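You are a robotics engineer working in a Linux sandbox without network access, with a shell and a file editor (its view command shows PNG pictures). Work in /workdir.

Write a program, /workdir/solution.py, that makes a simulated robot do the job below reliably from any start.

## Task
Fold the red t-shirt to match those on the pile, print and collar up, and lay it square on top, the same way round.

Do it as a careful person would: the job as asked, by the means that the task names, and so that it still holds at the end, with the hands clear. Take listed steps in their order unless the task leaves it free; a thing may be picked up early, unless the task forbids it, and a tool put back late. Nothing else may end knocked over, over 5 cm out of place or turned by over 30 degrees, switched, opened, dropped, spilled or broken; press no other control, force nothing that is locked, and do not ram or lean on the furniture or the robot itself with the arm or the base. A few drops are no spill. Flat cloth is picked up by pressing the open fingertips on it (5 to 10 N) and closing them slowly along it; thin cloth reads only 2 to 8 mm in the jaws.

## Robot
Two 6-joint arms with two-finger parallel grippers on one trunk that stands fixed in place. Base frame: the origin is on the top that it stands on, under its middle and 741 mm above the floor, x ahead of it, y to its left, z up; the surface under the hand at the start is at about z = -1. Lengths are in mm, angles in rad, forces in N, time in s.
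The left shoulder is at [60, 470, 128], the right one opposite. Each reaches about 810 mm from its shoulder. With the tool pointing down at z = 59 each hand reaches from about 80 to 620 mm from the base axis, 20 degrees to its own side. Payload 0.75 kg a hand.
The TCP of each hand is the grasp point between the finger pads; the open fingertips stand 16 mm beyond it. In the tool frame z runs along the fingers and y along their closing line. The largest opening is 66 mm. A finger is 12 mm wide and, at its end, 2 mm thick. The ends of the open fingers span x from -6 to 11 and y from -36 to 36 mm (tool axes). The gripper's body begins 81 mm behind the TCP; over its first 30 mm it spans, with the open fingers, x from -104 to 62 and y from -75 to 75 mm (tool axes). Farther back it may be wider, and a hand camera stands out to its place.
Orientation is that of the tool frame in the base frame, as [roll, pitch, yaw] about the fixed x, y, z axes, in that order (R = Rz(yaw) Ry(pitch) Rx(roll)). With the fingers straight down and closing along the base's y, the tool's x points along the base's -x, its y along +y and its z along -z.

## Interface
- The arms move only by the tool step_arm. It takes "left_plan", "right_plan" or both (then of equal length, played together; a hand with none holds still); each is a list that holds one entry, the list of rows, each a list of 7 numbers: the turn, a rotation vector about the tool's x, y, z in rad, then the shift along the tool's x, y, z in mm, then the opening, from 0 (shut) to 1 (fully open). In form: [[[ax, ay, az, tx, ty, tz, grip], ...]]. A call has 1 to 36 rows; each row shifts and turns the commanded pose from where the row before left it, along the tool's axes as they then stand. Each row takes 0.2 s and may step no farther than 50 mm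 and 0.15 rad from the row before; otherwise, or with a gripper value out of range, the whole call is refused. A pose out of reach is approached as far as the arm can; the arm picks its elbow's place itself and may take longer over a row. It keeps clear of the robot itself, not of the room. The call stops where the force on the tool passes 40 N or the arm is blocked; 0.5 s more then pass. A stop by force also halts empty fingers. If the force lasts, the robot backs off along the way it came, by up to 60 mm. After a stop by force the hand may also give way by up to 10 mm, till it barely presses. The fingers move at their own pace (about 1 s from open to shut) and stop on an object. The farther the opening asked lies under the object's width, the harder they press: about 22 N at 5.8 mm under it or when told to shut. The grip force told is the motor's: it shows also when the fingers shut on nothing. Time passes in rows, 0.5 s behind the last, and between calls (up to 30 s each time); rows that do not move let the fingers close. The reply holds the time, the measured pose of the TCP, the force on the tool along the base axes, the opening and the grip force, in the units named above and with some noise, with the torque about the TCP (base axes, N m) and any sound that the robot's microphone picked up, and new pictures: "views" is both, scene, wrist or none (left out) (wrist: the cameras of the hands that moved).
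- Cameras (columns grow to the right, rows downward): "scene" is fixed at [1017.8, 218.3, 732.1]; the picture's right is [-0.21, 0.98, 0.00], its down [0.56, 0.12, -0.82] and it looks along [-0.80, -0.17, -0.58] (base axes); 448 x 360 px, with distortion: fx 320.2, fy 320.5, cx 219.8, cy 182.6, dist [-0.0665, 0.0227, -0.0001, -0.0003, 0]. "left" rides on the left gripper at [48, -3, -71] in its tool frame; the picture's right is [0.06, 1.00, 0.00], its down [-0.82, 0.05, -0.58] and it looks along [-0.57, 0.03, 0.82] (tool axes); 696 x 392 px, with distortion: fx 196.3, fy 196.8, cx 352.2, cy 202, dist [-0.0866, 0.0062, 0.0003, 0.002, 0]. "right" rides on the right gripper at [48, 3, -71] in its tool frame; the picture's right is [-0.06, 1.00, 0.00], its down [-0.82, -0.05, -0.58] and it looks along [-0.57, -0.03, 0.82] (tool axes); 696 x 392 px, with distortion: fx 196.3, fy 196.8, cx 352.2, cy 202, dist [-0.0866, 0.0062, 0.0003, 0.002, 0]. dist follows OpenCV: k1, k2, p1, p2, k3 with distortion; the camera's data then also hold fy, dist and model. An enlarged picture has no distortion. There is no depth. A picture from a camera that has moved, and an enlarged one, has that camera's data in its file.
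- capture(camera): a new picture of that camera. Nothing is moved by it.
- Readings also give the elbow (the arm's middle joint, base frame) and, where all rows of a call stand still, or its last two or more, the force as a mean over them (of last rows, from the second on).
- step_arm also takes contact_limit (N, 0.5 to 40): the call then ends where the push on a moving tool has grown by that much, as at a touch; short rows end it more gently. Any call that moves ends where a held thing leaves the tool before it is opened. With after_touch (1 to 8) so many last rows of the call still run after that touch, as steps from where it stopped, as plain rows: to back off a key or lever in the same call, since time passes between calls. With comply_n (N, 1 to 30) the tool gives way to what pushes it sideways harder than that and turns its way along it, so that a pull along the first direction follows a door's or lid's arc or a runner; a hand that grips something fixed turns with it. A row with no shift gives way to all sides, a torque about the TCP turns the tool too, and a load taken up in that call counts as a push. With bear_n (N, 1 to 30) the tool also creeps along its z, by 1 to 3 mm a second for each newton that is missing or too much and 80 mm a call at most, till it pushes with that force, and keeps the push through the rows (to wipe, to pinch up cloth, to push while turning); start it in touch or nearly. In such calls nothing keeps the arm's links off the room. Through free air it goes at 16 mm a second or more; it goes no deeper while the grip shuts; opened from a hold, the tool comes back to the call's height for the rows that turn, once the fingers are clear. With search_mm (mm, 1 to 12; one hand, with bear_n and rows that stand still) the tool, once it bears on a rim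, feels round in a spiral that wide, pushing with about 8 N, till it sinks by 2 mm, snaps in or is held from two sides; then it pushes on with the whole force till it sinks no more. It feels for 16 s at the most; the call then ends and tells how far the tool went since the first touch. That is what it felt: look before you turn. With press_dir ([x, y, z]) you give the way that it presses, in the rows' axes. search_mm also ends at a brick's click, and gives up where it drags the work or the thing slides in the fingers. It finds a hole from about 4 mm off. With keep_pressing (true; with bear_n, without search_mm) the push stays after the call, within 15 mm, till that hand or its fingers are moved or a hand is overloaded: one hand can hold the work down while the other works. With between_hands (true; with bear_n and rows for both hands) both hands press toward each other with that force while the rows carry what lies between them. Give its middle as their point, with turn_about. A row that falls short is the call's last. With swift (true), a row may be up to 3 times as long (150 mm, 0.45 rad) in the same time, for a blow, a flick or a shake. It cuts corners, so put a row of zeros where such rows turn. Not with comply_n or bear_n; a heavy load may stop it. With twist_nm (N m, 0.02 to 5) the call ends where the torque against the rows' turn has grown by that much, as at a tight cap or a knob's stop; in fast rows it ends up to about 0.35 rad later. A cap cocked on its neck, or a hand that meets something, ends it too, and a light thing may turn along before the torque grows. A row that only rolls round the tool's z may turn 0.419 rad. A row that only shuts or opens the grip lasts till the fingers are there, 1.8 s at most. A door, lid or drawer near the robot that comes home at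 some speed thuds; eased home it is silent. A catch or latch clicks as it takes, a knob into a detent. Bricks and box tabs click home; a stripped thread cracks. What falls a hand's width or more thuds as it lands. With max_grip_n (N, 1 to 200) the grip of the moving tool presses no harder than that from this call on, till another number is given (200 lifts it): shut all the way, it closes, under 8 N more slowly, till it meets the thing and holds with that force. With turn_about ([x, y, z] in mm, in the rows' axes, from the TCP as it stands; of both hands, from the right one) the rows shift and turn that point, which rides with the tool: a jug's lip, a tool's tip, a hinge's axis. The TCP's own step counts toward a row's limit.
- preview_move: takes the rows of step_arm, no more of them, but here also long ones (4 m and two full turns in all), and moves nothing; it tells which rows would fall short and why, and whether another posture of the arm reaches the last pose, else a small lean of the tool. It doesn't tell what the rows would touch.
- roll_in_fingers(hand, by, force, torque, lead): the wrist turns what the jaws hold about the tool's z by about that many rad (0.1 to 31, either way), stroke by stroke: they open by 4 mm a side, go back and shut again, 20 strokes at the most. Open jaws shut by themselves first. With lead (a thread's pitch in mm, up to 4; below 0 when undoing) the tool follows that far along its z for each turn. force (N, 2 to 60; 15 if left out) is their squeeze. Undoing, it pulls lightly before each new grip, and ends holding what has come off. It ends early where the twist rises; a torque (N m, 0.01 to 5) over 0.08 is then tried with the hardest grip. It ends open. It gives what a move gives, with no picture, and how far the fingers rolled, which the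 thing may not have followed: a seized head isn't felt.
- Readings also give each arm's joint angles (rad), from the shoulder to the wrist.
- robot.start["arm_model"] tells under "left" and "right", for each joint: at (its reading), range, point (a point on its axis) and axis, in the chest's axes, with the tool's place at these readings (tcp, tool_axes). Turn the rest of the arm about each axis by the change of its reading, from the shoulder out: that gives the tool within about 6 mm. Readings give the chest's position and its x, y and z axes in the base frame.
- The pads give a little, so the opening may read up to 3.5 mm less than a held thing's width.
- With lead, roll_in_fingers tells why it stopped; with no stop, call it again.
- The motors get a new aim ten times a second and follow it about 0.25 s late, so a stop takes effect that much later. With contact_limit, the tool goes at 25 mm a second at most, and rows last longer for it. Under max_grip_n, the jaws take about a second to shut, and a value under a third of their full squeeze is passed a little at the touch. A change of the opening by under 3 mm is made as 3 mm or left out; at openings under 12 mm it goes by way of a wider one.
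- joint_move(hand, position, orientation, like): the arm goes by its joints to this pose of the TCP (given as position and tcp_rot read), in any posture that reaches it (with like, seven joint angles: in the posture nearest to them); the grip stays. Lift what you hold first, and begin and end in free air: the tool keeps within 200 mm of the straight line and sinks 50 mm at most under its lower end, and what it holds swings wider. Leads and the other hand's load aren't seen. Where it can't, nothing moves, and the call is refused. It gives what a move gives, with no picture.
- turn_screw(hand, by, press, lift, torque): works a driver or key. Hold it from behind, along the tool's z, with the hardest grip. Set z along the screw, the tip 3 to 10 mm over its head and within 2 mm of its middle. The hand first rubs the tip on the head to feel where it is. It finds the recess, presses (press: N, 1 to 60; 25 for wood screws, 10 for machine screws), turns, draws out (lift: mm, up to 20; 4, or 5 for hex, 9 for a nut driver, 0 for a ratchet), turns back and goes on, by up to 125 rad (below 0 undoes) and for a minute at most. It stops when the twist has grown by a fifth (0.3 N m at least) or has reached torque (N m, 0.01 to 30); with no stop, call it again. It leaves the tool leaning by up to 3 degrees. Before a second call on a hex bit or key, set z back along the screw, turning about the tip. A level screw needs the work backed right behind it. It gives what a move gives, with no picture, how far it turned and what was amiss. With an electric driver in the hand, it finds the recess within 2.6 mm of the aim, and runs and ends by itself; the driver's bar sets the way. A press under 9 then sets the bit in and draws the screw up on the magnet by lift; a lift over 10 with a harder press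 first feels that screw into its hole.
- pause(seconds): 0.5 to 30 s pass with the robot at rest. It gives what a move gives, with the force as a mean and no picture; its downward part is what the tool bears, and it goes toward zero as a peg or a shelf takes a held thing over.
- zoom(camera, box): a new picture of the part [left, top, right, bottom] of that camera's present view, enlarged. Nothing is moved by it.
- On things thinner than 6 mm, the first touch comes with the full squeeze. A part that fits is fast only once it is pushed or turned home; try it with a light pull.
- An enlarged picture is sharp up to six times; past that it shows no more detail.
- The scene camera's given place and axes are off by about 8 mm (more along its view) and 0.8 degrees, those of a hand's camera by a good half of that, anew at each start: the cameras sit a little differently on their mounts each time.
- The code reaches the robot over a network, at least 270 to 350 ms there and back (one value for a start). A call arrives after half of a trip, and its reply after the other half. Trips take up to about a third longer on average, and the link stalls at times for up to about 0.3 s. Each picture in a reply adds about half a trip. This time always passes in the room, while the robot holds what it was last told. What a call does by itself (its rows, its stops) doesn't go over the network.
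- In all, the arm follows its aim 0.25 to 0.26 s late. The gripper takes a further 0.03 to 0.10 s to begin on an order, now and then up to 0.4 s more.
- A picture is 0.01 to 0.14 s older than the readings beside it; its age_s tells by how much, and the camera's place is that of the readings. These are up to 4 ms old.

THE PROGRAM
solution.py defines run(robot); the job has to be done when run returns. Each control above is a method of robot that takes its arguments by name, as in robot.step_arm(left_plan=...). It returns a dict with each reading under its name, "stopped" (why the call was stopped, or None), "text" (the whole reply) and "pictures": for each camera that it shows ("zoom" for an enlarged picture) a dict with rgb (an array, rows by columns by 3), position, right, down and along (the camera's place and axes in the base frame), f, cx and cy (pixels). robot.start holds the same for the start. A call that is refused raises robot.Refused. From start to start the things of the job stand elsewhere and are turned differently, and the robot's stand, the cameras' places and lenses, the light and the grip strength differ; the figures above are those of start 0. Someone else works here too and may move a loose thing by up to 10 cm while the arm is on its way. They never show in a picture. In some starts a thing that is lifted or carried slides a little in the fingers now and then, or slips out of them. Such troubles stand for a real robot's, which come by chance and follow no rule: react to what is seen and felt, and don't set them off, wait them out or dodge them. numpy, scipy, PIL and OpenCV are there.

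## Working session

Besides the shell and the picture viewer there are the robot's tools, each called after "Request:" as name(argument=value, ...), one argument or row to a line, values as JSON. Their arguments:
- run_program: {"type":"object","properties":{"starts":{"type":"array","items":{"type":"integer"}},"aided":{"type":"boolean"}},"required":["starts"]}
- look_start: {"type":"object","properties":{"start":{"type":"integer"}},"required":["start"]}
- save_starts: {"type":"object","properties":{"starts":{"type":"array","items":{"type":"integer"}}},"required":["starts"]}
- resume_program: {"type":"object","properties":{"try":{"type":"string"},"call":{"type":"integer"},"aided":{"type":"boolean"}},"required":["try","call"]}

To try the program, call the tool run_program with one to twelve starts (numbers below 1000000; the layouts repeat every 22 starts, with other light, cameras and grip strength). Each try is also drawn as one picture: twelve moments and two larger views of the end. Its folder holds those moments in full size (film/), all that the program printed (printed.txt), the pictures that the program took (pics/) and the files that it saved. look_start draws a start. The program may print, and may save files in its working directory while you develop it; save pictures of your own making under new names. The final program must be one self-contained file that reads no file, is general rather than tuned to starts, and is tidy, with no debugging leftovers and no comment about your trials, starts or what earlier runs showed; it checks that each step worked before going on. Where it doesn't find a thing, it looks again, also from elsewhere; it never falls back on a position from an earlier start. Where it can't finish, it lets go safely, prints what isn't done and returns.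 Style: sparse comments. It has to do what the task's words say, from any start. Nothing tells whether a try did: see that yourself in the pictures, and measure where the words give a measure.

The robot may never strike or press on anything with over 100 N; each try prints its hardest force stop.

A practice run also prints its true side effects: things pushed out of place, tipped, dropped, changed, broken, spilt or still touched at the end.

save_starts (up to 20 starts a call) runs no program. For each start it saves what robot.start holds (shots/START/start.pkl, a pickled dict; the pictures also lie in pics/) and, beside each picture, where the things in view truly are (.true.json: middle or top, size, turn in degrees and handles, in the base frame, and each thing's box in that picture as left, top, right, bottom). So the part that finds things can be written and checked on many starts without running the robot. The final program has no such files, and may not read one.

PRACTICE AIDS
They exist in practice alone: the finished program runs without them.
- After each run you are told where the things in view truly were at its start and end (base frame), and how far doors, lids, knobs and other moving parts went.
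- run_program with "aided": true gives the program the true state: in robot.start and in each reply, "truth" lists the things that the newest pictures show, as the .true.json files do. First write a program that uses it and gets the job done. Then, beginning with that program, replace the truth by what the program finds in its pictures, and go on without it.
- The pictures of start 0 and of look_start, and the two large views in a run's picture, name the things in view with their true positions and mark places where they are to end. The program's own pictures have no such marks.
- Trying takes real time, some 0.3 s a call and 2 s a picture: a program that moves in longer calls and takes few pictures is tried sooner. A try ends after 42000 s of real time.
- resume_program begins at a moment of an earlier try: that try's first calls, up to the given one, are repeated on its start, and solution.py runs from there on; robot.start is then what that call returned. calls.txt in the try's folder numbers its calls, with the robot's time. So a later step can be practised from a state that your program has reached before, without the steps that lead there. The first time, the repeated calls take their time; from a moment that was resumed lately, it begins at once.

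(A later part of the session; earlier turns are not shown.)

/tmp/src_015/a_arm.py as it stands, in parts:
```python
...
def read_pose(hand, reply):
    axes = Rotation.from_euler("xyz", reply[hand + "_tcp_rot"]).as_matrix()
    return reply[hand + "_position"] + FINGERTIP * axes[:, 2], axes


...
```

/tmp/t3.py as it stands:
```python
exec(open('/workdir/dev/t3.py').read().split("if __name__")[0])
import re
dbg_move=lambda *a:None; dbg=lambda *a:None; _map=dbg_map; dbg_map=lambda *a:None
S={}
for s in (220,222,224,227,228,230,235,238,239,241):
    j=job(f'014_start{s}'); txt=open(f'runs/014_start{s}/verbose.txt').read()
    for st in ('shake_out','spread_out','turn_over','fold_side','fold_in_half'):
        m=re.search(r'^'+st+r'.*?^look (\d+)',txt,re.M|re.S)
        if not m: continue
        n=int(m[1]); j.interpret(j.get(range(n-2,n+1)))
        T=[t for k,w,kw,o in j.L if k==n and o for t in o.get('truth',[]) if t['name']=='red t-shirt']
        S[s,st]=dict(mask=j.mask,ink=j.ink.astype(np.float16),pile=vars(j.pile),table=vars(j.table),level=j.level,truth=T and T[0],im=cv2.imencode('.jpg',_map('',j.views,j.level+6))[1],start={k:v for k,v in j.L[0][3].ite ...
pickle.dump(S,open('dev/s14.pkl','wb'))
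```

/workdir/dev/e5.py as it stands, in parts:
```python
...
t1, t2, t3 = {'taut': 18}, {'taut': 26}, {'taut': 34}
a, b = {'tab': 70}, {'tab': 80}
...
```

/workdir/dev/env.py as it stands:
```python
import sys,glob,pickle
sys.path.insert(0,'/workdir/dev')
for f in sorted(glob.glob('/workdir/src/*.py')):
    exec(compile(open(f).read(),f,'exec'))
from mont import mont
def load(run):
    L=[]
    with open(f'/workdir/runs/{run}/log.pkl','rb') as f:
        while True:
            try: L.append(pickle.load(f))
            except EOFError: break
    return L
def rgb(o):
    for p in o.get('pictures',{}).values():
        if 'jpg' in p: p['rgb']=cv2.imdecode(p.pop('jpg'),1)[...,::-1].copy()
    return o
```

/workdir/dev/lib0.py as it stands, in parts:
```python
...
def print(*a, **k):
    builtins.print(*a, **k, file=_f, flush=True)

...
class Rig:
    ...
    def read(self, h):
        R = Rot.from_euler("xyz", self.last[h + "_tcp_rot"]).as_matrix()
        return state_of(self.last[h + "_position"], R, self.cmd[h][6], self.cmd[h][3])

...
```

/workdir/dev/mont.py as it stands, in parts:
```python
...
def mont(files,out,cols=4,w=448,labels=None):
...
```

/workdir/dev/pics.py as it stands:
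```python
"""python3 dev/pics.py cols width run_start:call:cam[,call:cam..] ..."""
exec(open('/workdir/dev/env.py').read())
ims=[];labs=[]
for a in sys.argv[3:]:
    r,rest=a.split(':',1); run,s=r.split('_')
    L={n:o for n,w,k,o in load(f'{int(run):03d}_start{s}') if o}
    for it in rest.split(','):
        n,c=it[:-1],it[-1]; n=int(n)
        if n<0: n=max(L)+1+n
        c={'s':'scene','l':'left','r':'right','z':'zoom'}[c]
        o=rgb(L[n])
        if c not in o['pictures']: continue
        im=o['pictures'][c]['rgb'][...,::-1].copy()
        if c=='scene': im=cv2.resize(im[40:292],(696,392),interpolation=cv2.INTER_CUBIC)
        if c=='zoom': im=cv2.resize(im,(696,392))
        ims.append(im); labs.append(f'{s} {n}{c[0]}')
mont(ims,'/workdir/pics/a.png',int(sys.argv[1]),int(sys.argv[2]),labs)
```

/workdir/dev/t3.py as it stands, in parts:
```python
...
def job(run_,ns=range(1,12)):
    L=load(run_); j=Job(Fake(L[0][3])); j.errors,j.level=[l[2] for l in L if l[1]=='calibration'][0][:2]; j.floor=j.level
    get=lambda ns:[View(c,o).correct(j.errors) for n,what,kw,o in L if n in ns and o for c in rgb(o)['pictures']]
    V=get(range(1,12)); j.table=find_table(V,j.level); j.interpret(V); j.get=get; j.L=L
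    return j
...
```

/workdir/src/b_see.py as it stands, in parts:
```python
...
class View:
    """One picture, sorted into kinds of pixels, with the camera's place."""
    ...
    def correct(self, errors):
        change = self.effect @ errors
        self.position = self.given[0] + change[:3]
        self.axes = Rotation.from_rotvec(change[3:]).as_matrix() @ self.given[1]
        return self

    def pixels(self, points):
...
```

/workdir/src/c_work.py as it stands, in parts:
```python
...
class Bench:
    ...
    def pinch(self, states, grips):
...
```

View /workdir/pics/a.png

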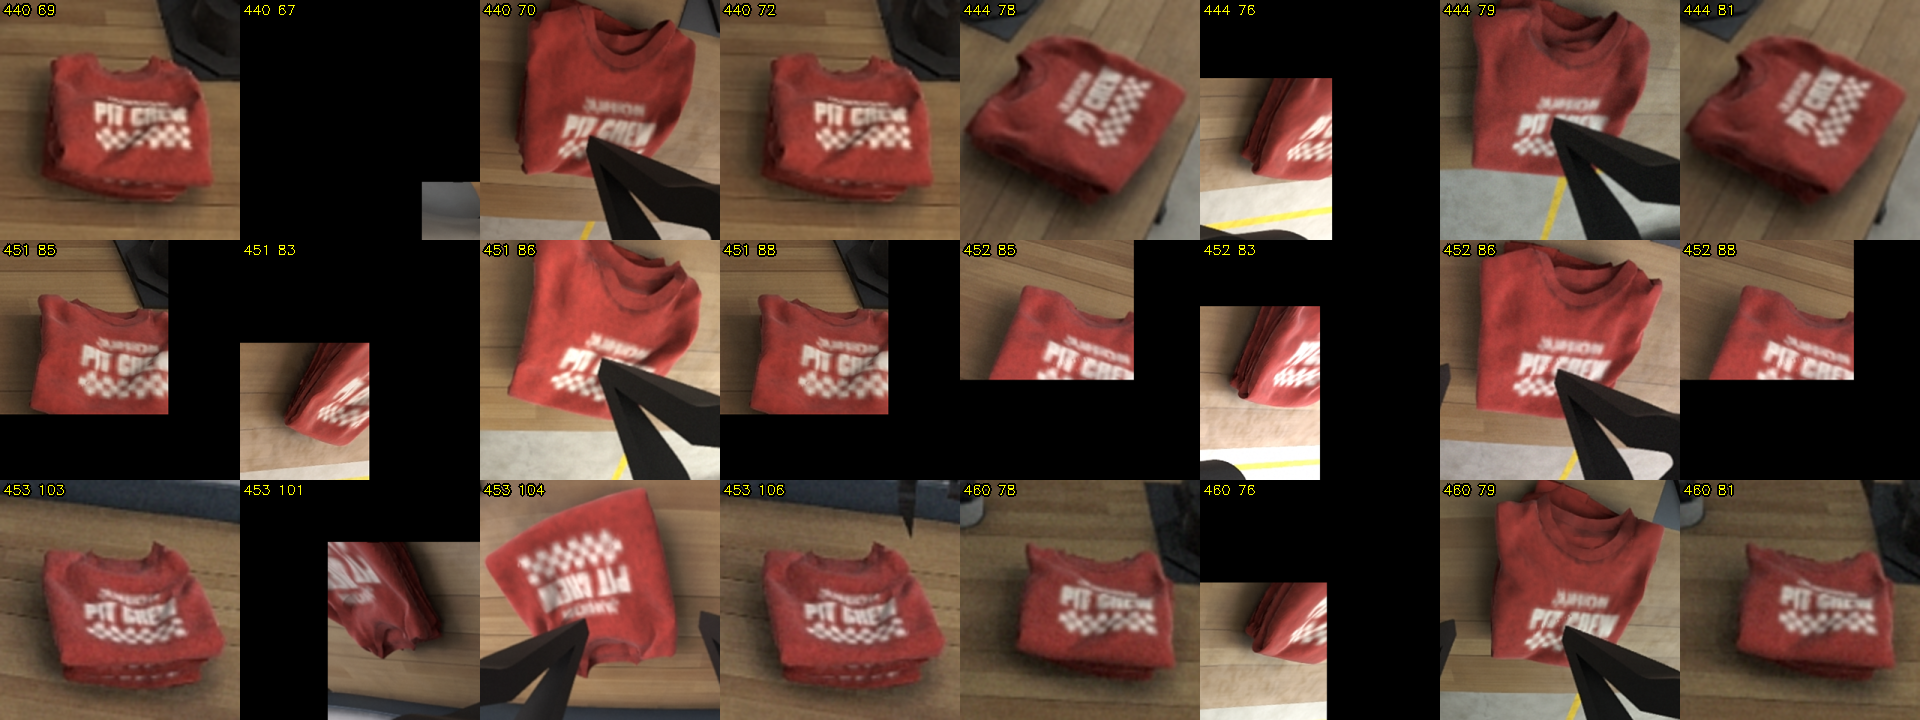

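```bash
cd /workdir && for s in 440 444 451 452 460 453; do sed -n '/^fold_in_half/,/^look/p' runs/016_start$s/verbose.txt | grep -vE "tour|rows=2[0-9] |let_go" | sed 's/array//g; s/t=[0-9.]* real=[0-9]*//; s/\([0-9]\.[0-9]\)[0-9]\{3,\}/\1/g' | cut -c1-190; done; python3 dev/pics.py 4 480 16_460:54s,55s,55l,55r 16_440:54s,55s,55l,55r
```

```text
fold_in_half [ 275. -173.] 205 448 234.9 {'left': ([-83.1, 235.5]), 'right': ([ 91.0, 213.2])} 290 58
plan 0.72 1 ["stop 4 ['left hit'] {'left': [134.9, 29.5, 102.8, -2.9, -0.0, 0.0], 'right': [306.5, 95.3, 102.8, 0.2, 0.1, 0.3]}"] {'left': [140.46, 23.37, -2.16, 0.24, 0.21, -0.01, 0.73], 'r
[51] pinch<take  rows=17 | l [140  23 123] e[-1  3 -1] F[ 0  7 -1] w47.5 | r [315  44 123] e[ 0 -3 -1] F[ -5 -10  -2] w47.0
[52] pinch<take  rows=4 | l [140  23  13] e[-1  1  2] F[-1  2  1] w47.5 | r [315  44  13] e[3 3 3] F[1 2 2] w47.0
[53] pinch<take  rows=8 | l [141  23  24] e[ -1   7 -15] F[ 1 -1 -4] w4.0 | r [313  42  18] e[ 0  0 -3] F[ -5 -11  -1] w4.0
[54] carry<fold_in_half  rows=10 | l [106 160 223] e[ 1 -4 -2] F[ 1 -4  2] w4.0 | r [281 181 223] e[  1  -1 -20] F[ 1  0 -2] w3.5
hem end 65.9 52.4 -12.2
[55] carry<fold_in_half  rows=17 | l [ 172 -168   25] e[-1  5 -6] F[ 0 12  0] w4.0 | r [ 343 -103   25] e[-1  1 -7] F[ 6  6 -1] w3.5
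look 59 area 47062.5 pile [290. 251.] 169.0 206 225 36 [ -2. -57.]
fold_in_half [ 281. -177.] 198 460 232.0 {'left': ([-82.5, 233.6]), 'right': ([ 91.1, 213.4])} 310 58
plan 0.48 0 [] {'left': [157.4, 25.26, -4.42, -2.95, 0.01, -0.06, 0.73], 'right': [331.79, 38.61, -4.42, 0.19, 0.11, -0.04, 0.73]}
[59] pinch<take  rows=36 | l [161  30 128] e[ 4  1 -5] F[-1  7 -1] w47.9 | r [ 300 -200  410] e[-1 -3 -1] F[-2 -2 -3] w65.9
[60] pinch<take  rows=18 | l [157  25 121] e[ 4  2 -6] F[-1  6 -1] w47.9 | r [332  39 121] e[ 4 -3 -1] F[-4 -9 -3] w49.0
[61] pinch<take  rows=4 | l [157  25  11] e[5 0 1] F[ 1 -1  2] w47.9 | r [332  39  11] e[3 0 2] F[1 0 2] w49.0
[62] pinch<take  rows=8 | l [154  25  21] e[  6   6 -15] F[ 1  0 -3] w6.1 | r [330  38  18] e[ 3 -3 -5] F[-3 -8 -1] w4.0
[63] carry<fold_in_half  rows=10 | l [127 183 221] e[ 2 -4 -4] F[ 2 -5  1] w4.7 | r [301 197 221] e[  2  -2 -12] F[-3 -7 -2] w3.6
hem end 79.8 83.1 -5.9
[64] carry<fold_in_half  rows=17 | l [ 179 -136   23] e[ 9  5 -8] F[-2 11  0] w5.0 | r [353 -81  23] e[-1 -2 -8] F[ 5  5 -1] w3.6
look 68 area 48706.25 pile [325. 252.] 174.0 207 224 36 [ -1. -59.]
fold_in_half [ 269. -175.] 207 464 235.4 {'left': ([-85.0, 231.4]), 'right': ([ 89.1 , 215.6])} 325 58
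plan 1.06 0 [] {'left': [137.17, 20.11, -8.51, 0.23, 0.21, -0.01, 0.73], 'right': [304.19, 42.5, -8.51, 0.49, 0.03, -0.05, 0.75]}
[51] pinch<take  rows=19 | l [137  20 116] e[2 2 1] F[ 0  7 -2] w49.5 | r [304  42 116] e[ 3 -1  2] F[ -5 -10  -4] w50.9
[52] pinch<take  rows=4 | l [137  20   7] e[ 1 -4  6] F[ 0 -1  2] w49.5 | r [304  42   7] e[3 2 8] F[1 2 3] w50.9
[53] pinch<take  rows=8 | l [136  23  15] e[ 1  2 -9] F[ 0  0 -3] w5.9 | r [302  41  11] e[ 2 -1  2] F[ -6 -13  -1] w4.0
[54] carry<fold_in_half  rows=11 | l [ 98 192 216] e[-1 -4 -1] F[ 0 -5  1] w5.6 | r [271 215 216] e[-2 -2 -3] F[ -5 -13  -2] w4.0
hem end 93.0 99.6 6.4
[55] carry<fold_in_half  rows=17 | l [ 171 -114   18] e[4 0 4] F[-1 10  2] w5.8 | r [345 -57  18] e[-1  1 -6] F[ 5  7 -1] w4.0
look 59 area 50512.5 pile [320. 448.] 181.0 212 227 38 [  1. -61.]
fold_in_half [ 274. -185.] 208 459 236.8 {'left': ([-85.7, 237.8]), 'right': ([ 93.0, 213.1])} 330 58
plan 0.32 0 [] {'left': [143.39, 18.45, 0.26, 0.21, 0.11, -0.04, 0.73], 'right': [323.46, 31.5, 0.26, 0.21, 0.01, -0.06, 0.73]}
[51] pinch<take  rows=17 | l [143  18 125] e[ 0  2 -2] F[-1  7 -2] w49.6 | r [323  31 125] e[ 1 -2 -5] F[ -6 -12  -4] w47.9
[52] pinch<take  rows=4 | l [143  18  16] e[ 0 -3  4] F[ 1 -2  2] w49.6 | r [323  31  16] e[-1 -4 -5] F[ -5 -11   0] w47.9
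[53] pinch<take  rows=8 | l [143  20  23] e[  1   5 -13] F[-1  0 -4] w4.1 | r [324  34  25] e[-2 -3 -8] F[-1  0  0] w5.4
[54] carry<fold_in_half  rows=11 | l [106 195 225] e[ 2 -3 -3] F[ 1 -5  2] w3.7 | r [286 209 225] e[ -1  -2 -12] F[ -4 -12  -3] w5.1
hem end 100.2 108.0 0.6
[55] carry<fold_in_half  rows=17 | l [ 169 -120   27] e[3 0 2] F[0 4 1] w3.7 | r [347 -57  27] e[ -4  -1 -11] F[6 7 0] w5.1
look 59 area 48200.0 pile [349. 444.] 176.0 213 230 38 [  2. -61.]
fold_in_half [ 279. -179.] 191 457 229.6 {'left': ([-76.3, 231.6]), 'right': ([ 85.3, 218.5])} 325 58
plan 0.48 0 [] {'left': [158.81, 20.51, -0.96, -2.93, 0.01, -0.06, 0.73], 'right': [319.65, 41.22, -0.96, 0.21, 0.11, -0.04, 0.73]}
[51] pinch<take  rows=36 | l [163  25 132] e[ 1  3 -4] F[-1  8 -3] w48.0 | r [ 300 -200  410] e[ 0 -1 -6] F[-3 -1 -4] w65.6
[52] pinch<take  rows=18 | l [159  21 124] e[ 2  4 -5] F[-1  7 -1] w48.0 | r [320  41 124] e[ 4 -1 -7] F[-4 -9 -1] w49.6
[53] pinch<take  rows=4 | l [159  21  14] e[1 0 1] F[ 0 -1  3] w48.0 | r [320  41  14] e[ 3  0 -2] F[1 1 3] w49.6
[54] pinch<take  rows=8 | l [158  20  24] e[  1   7 -15] F[ 1 -4 -2] w3.8 | r [317  41  24] e[ 2 -3 -6] F[ -6 -12   0] w3.8
[55] carry<fold_in_half  rows=11 | l [122 193 224] e[ 2 -1 -3] F[ 1 -5  2] w3.8 | r [283 213 224] e[  4   0 -12] F[ -5 -11  -3] w3.8
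hem end 96.5 92.1 -29.1
[56] carry<fold_in_half  rows=17 | l [ 158 -135   26] e[ 5  4 -1] F[ 2 -2  3] w3.8 | r [321 -87  26] e[  2  -2 -10] F[5 6 0] w3.8
look 60 area 45143.75 pile [275. 303.] 171.0 204 221 38 [ -3. -57.]
fold_in_half [285. 183.] 201 466 236.2 {'right': ([ 84.9, 227.2]), 'left': ([-88.4, 225.3])} 330 58
plan 0.48 0 [] {'right': [167.73, -15.78, -5.01, 2.98, 0.01, 0.06, 0.73], 'left': [339.31, -41.03, -5.01, -0.16, 0.11, 0.04, 0.73]}
[68] pinch<take  rows=36 | l [338 -35 128] e[ 1  4 -2] F[-4  9 -2] w47.7 | r [171 -21 128] e[ 3 -3 -4] F[ 0 -7 -2] w48.0
[69] pinch<take  rows=1 | l [339 -41 120] e[ 2  5 -2] F[-4  9 -2] w47.7 | r [168 -16 120] e[ 3 -4 -3] F[-1 -7 -1] w48.0
[70] pinch<take  rows=4 | l [339 -41  10] e[ 1  6 -2] F[-5 10  0] w47.7 | r [168 -16  10] e[3 0 2] F[1 2 2] w48.0
[71] pinch<take  rows=8 | l [339 -45  20] e[  0   6 -15] F[  6 -13   1] w5.5 | r [165 -16  19] e[  4  -7 -14] F[ 1  1 -3] w4.4
[72] carry<fold_in_half  rows=11 | l [ 311 -220  220] e[ -3   1 -11] F[-2  6  0] w4.4 | r [ 139 -195  220] e[ 3  3 -1] F[2 5 2] w4.4
hem end 97.1 94.5 -4.3
[73] carry<fold_in_half  rows=17 | l [368  86  22] e[-2  3 -6] F[ 4 -5  0] w4.4 | r [189 116  22] e[ 6 -4 -4] F[ -2 -12   0] w4.4
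look 77 area 47737.5 pile [ 322. -294.] -20.0 205 228 36 [ -1. -55.]
```

View /workdir/pics/a.png

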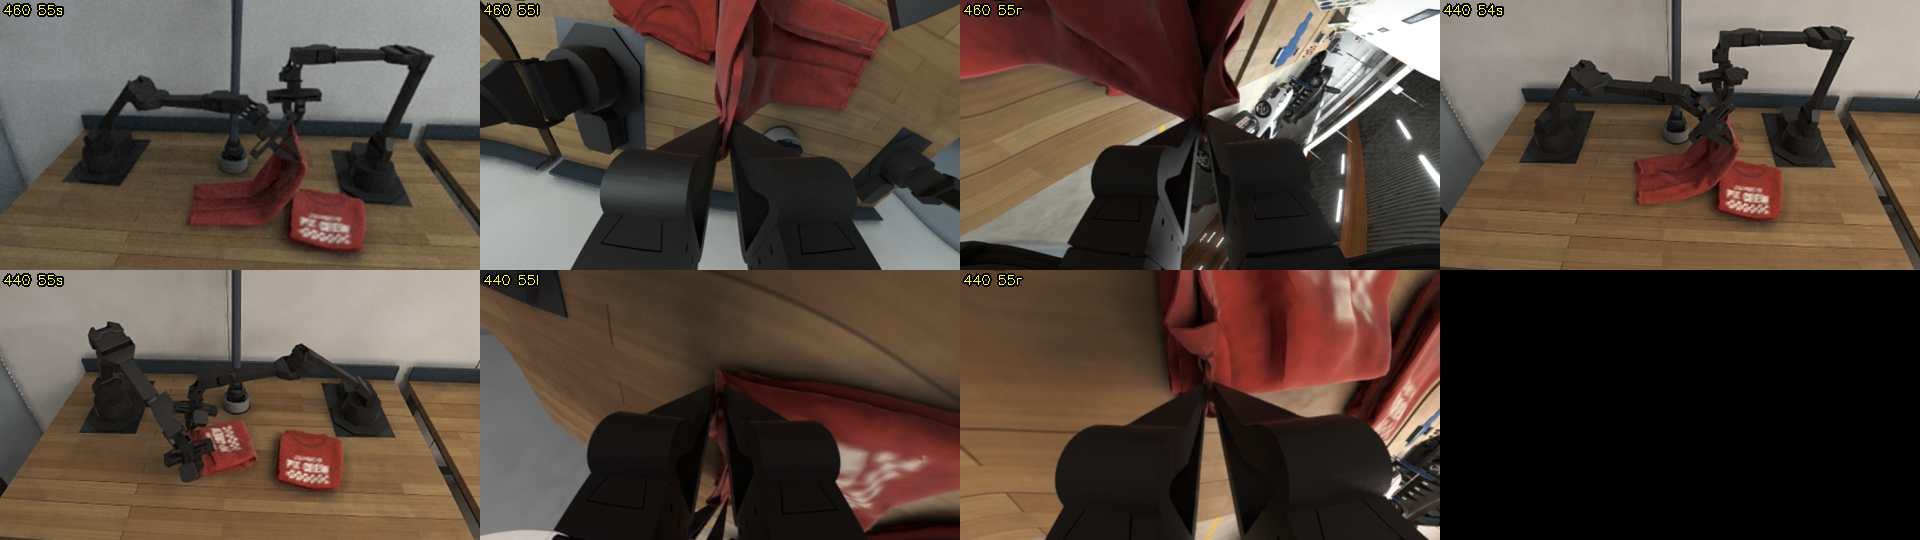

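```bash
cd /workdir && python3 - <<'E'
import re,glob,ast,numpy as np
R=[]
for d in sorted(glob.glob('runs/01[456]_*')):
    t=open(d+'/verbose.txt').read()
    m=re.search(r"^pairs (.*)\nshake_out.*\nplan [^{]*?(?:\[\".*\"\] |\[\] )(\{'left.*\})\n(?:.*pinch.*\n)*?(.*pinch.*rows=8.*)\n",t,re.M)
    if not m: continue
    st=ast.literal_eval(m[2]); w=re.findall(r'e\[([-\d ]+)\] F\[[-\d ]+\] w([\d.]+)',m[3])
    for (h,s),(e,ww) in zip(st.items(),w):
        l=np.array(s[4:6]); e=np.array(e.split(),float); R.append((round(float(np.hypot(*l)),1),round(float(e[:2]@l/max(np.hypot(*l),1e-6))),float(ww),d[-3:]+h[0]))
for r in sorted(R): print(r,end=' ')
E
```

```text
(0.2, -5, 3.3, '453r') (0.2, 7, 7.3, '339r') (0.3, -9, 3.5, '460l') (0.3, -7, 4.2, '344l') (0.3, -6, 4.1, '240l') (0.3, -5, 0.0, '230r') (0.3, -5, 4.2, '342l') (0.3, -5, 5.9, '449l') (0.3, -5, 6.1, '235l') (0.3, -4, 4.2, '230l') (0.3, -4, 5.6, '446l') (0.3, -3, 3.8, '228l') (0.3, -2, 3.5, '449r') (0.3, -2, 4.1, '222r') (0.3, -2, 4.5, '451l') (0.3, -2, 4.8, '347l') (0.3, -1, 3.7, '452r') (0.3, -1, 3.8, '221r') (0.3, -1, 3.8, '228r') (0.3, -1, 4.1, '452l') (0.3, -1, 4.3, '222l') (0.3, 0, 3.5, '453l') (0.3, 0, 3.6, '347r') (0.3, 0, 3.6, '447r') (0.3, 1, 2.5, '331r') (0.3, 1, 2.5, '337r') (0.3, 1, 3.1, '227r') (0.3, 1, 3.2, '235r') (0.3, 1, 4.3, '241r') (0.3, 1, 4.3, '451r') (0.3, 1, 4.5, '239r') (0.3, 2, 3.4, '458r') (0.3, 2, 3.7, '342r') (0.3, 2, 3.8, '344r') (0.3, 3, 3.4, '441r') (0.3, 3, 3.4, '446r') (0.3, 3, 3.5, '341r') (0.3, 3, 3.7, '334r') (0.3, 3, 4.0, '333r') (0.3, 3, 4.2, '460r') (0.3, 3, 4.5, '241l') (0.3, 3, 5.2, '346r') (0.3, 3, 14.2, '221l') (0.3, 4, 3.0, '240r') (0.3, 4, 3.0, '336r') (0.3, 4, 3.7, '238r') (0.3, 4, 4.1, '443r') (0.3, 5, 2.6, '224r') (0.3, 5, 5.5, '440r') (0.3, 6, 3.6, '444r') (0.3, 6, 4.3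, '330r') (0.3, 6, 17.9, '339l') (0.3, 7, 4.3, '220r') (0.4, -4, 5.2, '346l') (0.4, -2, 4.4, '336l') (0.5, -5, 4.7, '341l') (0.5, -4, 5.6, '331l') (0.5, 0, 4.6, '333l') (0.5, 0, 4.8, '239l') (0.5, 0, 6.2, '441l') (0.6, -3, 4.2, '227l') (0.6, -2, 4.8, '443l') (0.6, 0, 4.7, '337l') (0.6, 8, 3.6, '447l') (0.7, -1, 3.4, '238l') (0.8, -3, 3.5, '220l') (0.8, -1, 3.7, '334l') (0.8, 0, 3.2, '224l') (0.8, 0, 3.6, '444l') (0.8, 0, 4.0, '440l') (0.8, 1, 3.9, '330l') (0.8, 7, 6.8, '458l') 
```

```bash
cd /workdir && python3 - <<'E'
exec(open('/workdir/dev/t3.py').read().split("if __name__")[0])
j=job('016_start447'); ims=[];labs=[]
for n,w,k,o in j.L:
  if n in (40,41,42,43,46) and o:
    for c in rgb(o)['pictures']:
        if c=='scene': continue
        v=View(c,o); im=v.data['rgb'][...,::-1].copy(); cs=cv2.findContours((~v.clear).astype(np.uint8),cv2.RETR_LIST,cv2.CHAIN_APPROX_NONE)[0]; cv2.polylines(im,cs,True,(0,255,0),1)
        tip,axes=read_pose(c,o); half=o[c+'_gripper_width']/2
        for side in(1,-1):
            P=np.array([[x*(9+0.2*b),side*(half+y*(3+0.5*b)),-b] for x in(1,-1) for y in(0,1) for b in(0,30,70)])
            cv2.polylines(im,[cv2.convexHull(np.transpose(v.pixels(tip+P@axes.T)).astype(np.int32))],True,(255,255,0),1)
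        v.correct(j.errors); u,w=v.pixels(np.array([[400,-60,0.]])); cv2.circle(im,(int(u[0]),int(w[0])),5,(0,255,255),1)
        ims.append(im); labs.append(f'{n}{c}')
mont(ims[:6]+ims[7:10],'/workdir/pics/a.png',3,620,labs)
E
```

```text
look 0 area 27937.5 pile [301. 173.] -165.0 201 224 36 [ -0. -61.]
```

View /workdir/pics/a.png

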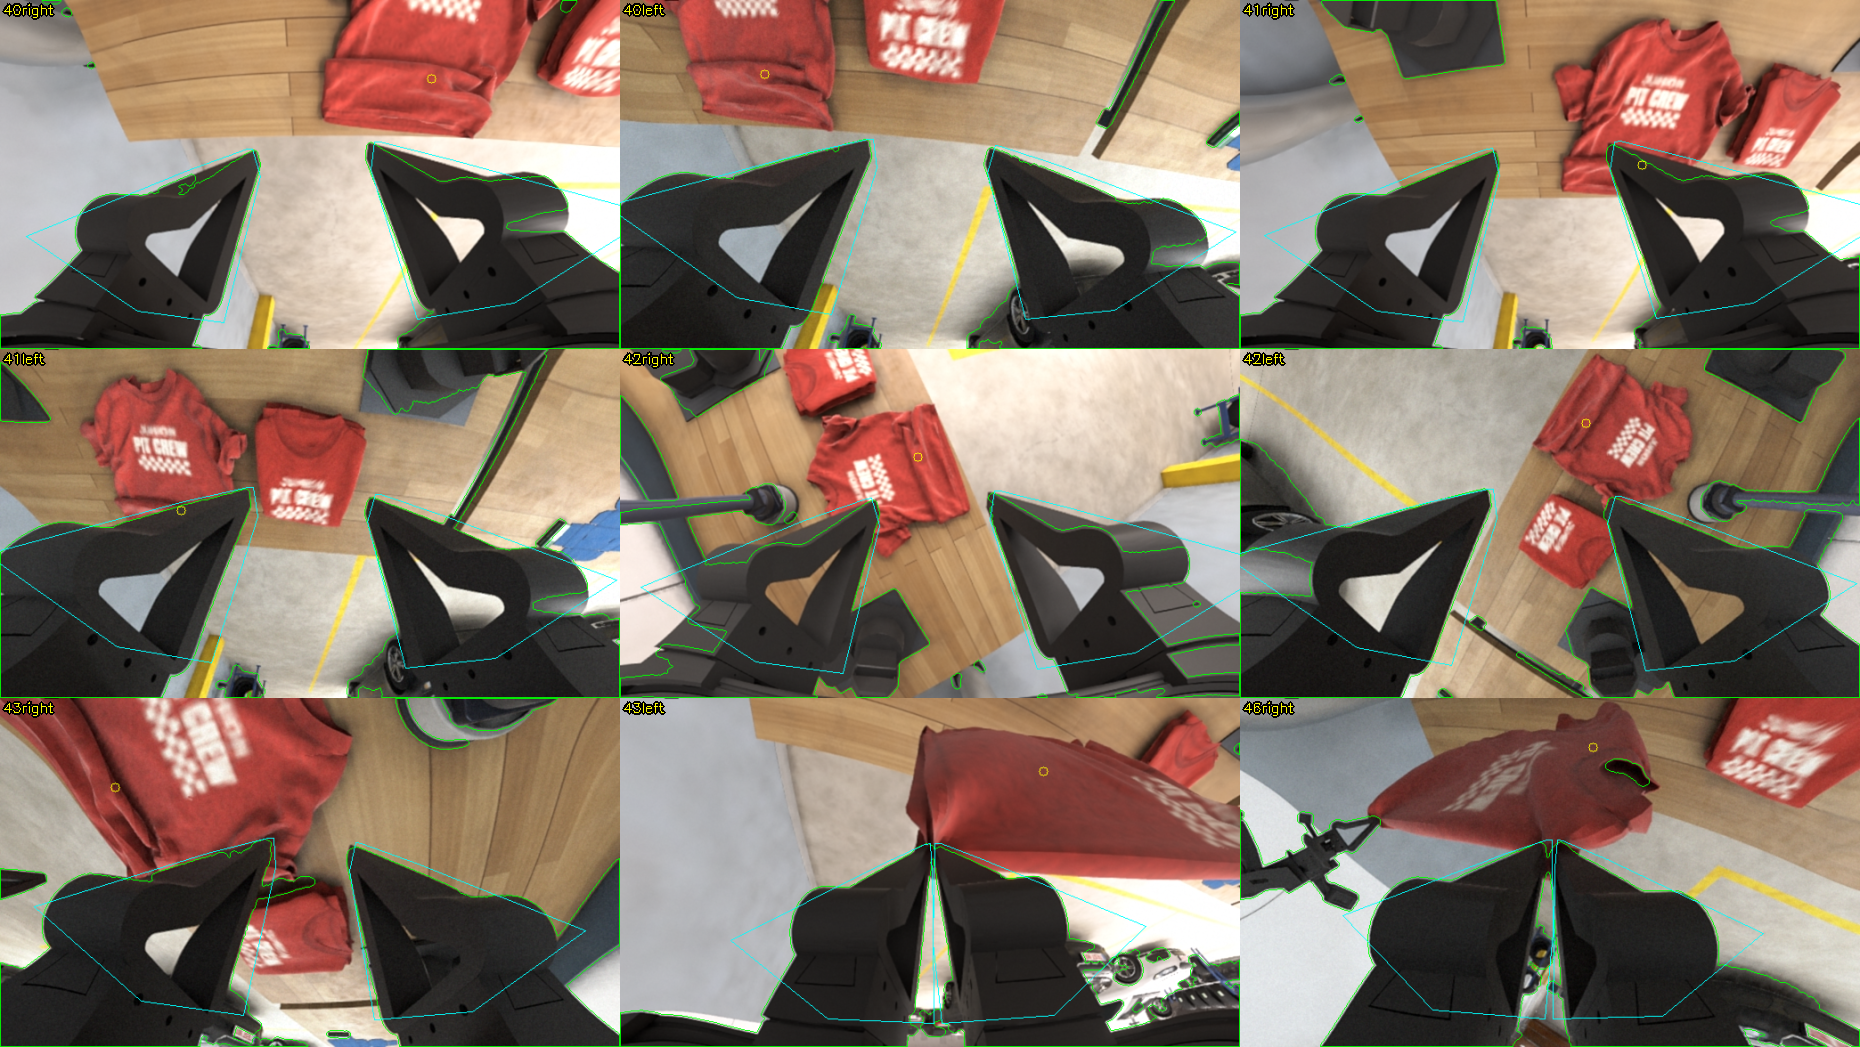

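```bash
cd /workdir && ST="fold_side" ALL="fold_side" python3 dev/tr.py 16 446 449 440 444 453;  ST="stack" ALL="stack" python3 dev/tr.py 16 440 444 451 | cut -c1-170; for s in 446 449 440 444; do sed -n '/^fold_side/,/^look/p' runs/016_start$s/verbose.txt | grep -E "plan|carry|rows=8"| sed 's/t=[0-9.]* real=[0-9]*//' | cut -c1-150; done
```

```text
== 446
46 fold_side [-155,-13,26] [-67,8,10] [-130,369,16] [-69,357,18] [-105,442,2] top 36
50 fold_side [-152,3,20] [-71,13,10] [-92,385,14] [-35,360,24] [-53,453,2] top 34
== 449
63 fold_side [-53,-6,8] [-161,-25,24] [-87,340,24] [-142,372,6] [-100,438,2] top 40
67 fold_side [-59,0,8] [-151,-10,10] [-47,347,16] [-102,388,6] [-53,448,2] top 40
== 440
46 fold_side [-170,0,24] [-73,15,16] [-125,353,10] [-98,362,40] [-93,446,2] top 40
50 fold_side [-159,3,20] [-73,15,16] [-125,355,10] [-70,371,32] [-93,447,2] top 32
== 444
54 fold_side [-163,-11,16] [-76,3,14] [-150,384,6] [-92,357,34] [-95,452,2] top 40
58 fold_side [-161,-9,30] [-76,3,14] [-145,384,8] [-75,365,16] [-95,452,2] top 36
== 453
63 fold_side [-64,27,6] [-159,-18,32] [-68,357,18] [-102,373,6] [-128,451,2] top 40
67 fold_side [-64,27,6] [-150,-20,24] [-61,347,22] [-99,375,6] [-128,451,2] top 34
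== 440
63 stack [-56,-96,166] [30,-114,168] [-24,-158,176] [-84,-169,158] [-3,-89,156] top 230 [[120,-181],[101,-70],[-102,-94],[-79,-218]]
64 stack [-51,76,62] [35,58,36] [-17,12,28] [-74,-27,24] [0,84,46] top 102 [[121,-112],[107,88],[-92,70],[-83,-119]]
65 stack [-53,82,8] [27,64,6] [-21,10,10] [-76,-25,10] [-4,92,8] top 48 [[121,-99],[100,116],[-95,74],[-77,-115]]
72 stack [-54,85,8] [27,64,6] [-19,12,10] [-76,-26,8] [-5,96,6] top 44 [[123,-101],[101,118],[-109,80],[-77,-117]]
== 444
72 stack [-64,-95,164] [12,-106,148] [-40,-125,174] [-12,-152,144] [-4,-71,144] top 216 [[113,-188],[96,-66],[-116,-83],[-106,-176]]
73 stack [-60,61,54] [17,53,26] [-34,21,44] [-10,7,18] [-3,87,52] top 92 [[118,-127],[99,86],[-116,61],[-100,-124]]
74 stack [-57,71,8] [12,57,6] [-38,35,16] [-11,16,8] [-5,89,2] top 44 [[121,-115],[89,106],[-113,77],[-89,-129]]
81 stack [-55,73,8] [13,58,6] [-36,35,24] [-10,14,12] [-3,91,2] top 40 [[123,-116],[95,105],[-119,86],[-89,-129]]
== 451
79 stack [-45,-102,174] [29,-113,172] [20,-152,120] [-82,-164,176] [2,-74,160] top 226 [[110,-187],[81,-69],[-106,-75],[-111,-200]]
80 stack [-45,58,64] [32,44,48] [17,-47,4] [-73,-12,34] [4,85,56] top 102 [[111,-131],[84,83],[-111,60],[-113,-124]]
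81 stack [-42,83,8] [29,59,10] [18,-37,4] [-82,5,12] [9,97,2] top 46 [[109,-124],[82,105],[-102,94],[-114,-114]]
88 stack [-39,82,8] [28,58,12] [17,-38,4] [-82,4,10] [8,99,2] top 40 [[110,-126],[85,105],[-110,99],[-115,-115]]
plan 1.22 0 [] {'right': [428.93, -368.29, -3.65, -1.48, -0.06, -0.01, 0.62], 'left': [480.33, -31.73, -3.65, -1.22, 0.08, -0.4, 0.72]}
[45] pinch<take  rows=8 | l [482 -32  20] e[ -4   2 -12] F[-6  5 -2] w3.1 | r [ 433 -365   23] e[-11  -6 -13] F[ 0 -1 -4] w2.8
[46] carry<handle  rows=12 | l [227 -56  14] e[ 2 -2  0] F[ 0 -1  3] w3.1 | r [ 381 -373   14] e[-5 -6 -2] F[ 5  1 -1] w2.8
plan 1.24 0 [] {'left': [435.6, 375.51, -1.14, 1.51, -0.06, 0.0, 0.62], 'right': [478.21, 48.93, -1.14, -1.64, -0.02, 0.6, 0.7]}
[62] pinch<take  rows=8 | l [434 375  22] e[-5  2 -8] F[ 0  0 -4] w2.2 | r [477  50  21] e[ -5   0 -17] F[1 1 0] w2.4
[63] carry<handle  rows=14 | l [391 378  17] e[2 3 0] F[ 5 -2 -2] w2.2 | r [245  58  17] e[ 6 -3 -4] F[1 2 2] w2.4
plan 0.89 0 [] {'right': [451.8, -339.0, -2.16, -1.39, -0.06, -0.01, 0.62], 'left': [469.23, -13.46, -2.16, 1.75, 0.01, -0.4, 0.7]}
[45] pinch<take  rows=8 | l [470 -13  20] e[ -6   4 -16] F[-3  2 -2] w3.5 | r [ 451 -341   22] e[ -5   2 -13] F[ 0  0 -5] w3.0
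[46] carry<handle  rows=12 | l [244 -48  16] e[-1  0  1] F[ 1 -2  3] w3.5 | r [ 390 -350   16] e[ 0  1 -4] F[ 5  2 -2] w3.0
plan 1.04 0 [] {'right': [445.56, -358.49, -4.42, -1.45, -0.06, -0.01, 0.62], 'left': [480.9, -23.44, -4.42, 1.69, -0.0, -0.5, 0.7]}
[53] pinch<take  rows=8 | l [477 -26  19] e[  0   3 -17] F[-5  2 -1] w2.5 | r [ 446 -358   22] e[ -6   0 -13] F[ 1  0 -4] w2.9
[54] carry<handle  rows=14 | l [253 -44  14] e[ 6  3 -4] F[ 0 -2  2] w2.5 | r [ 396 -364   14] e[-3  0 -5] F[ 5  2 -2] w2.5
```

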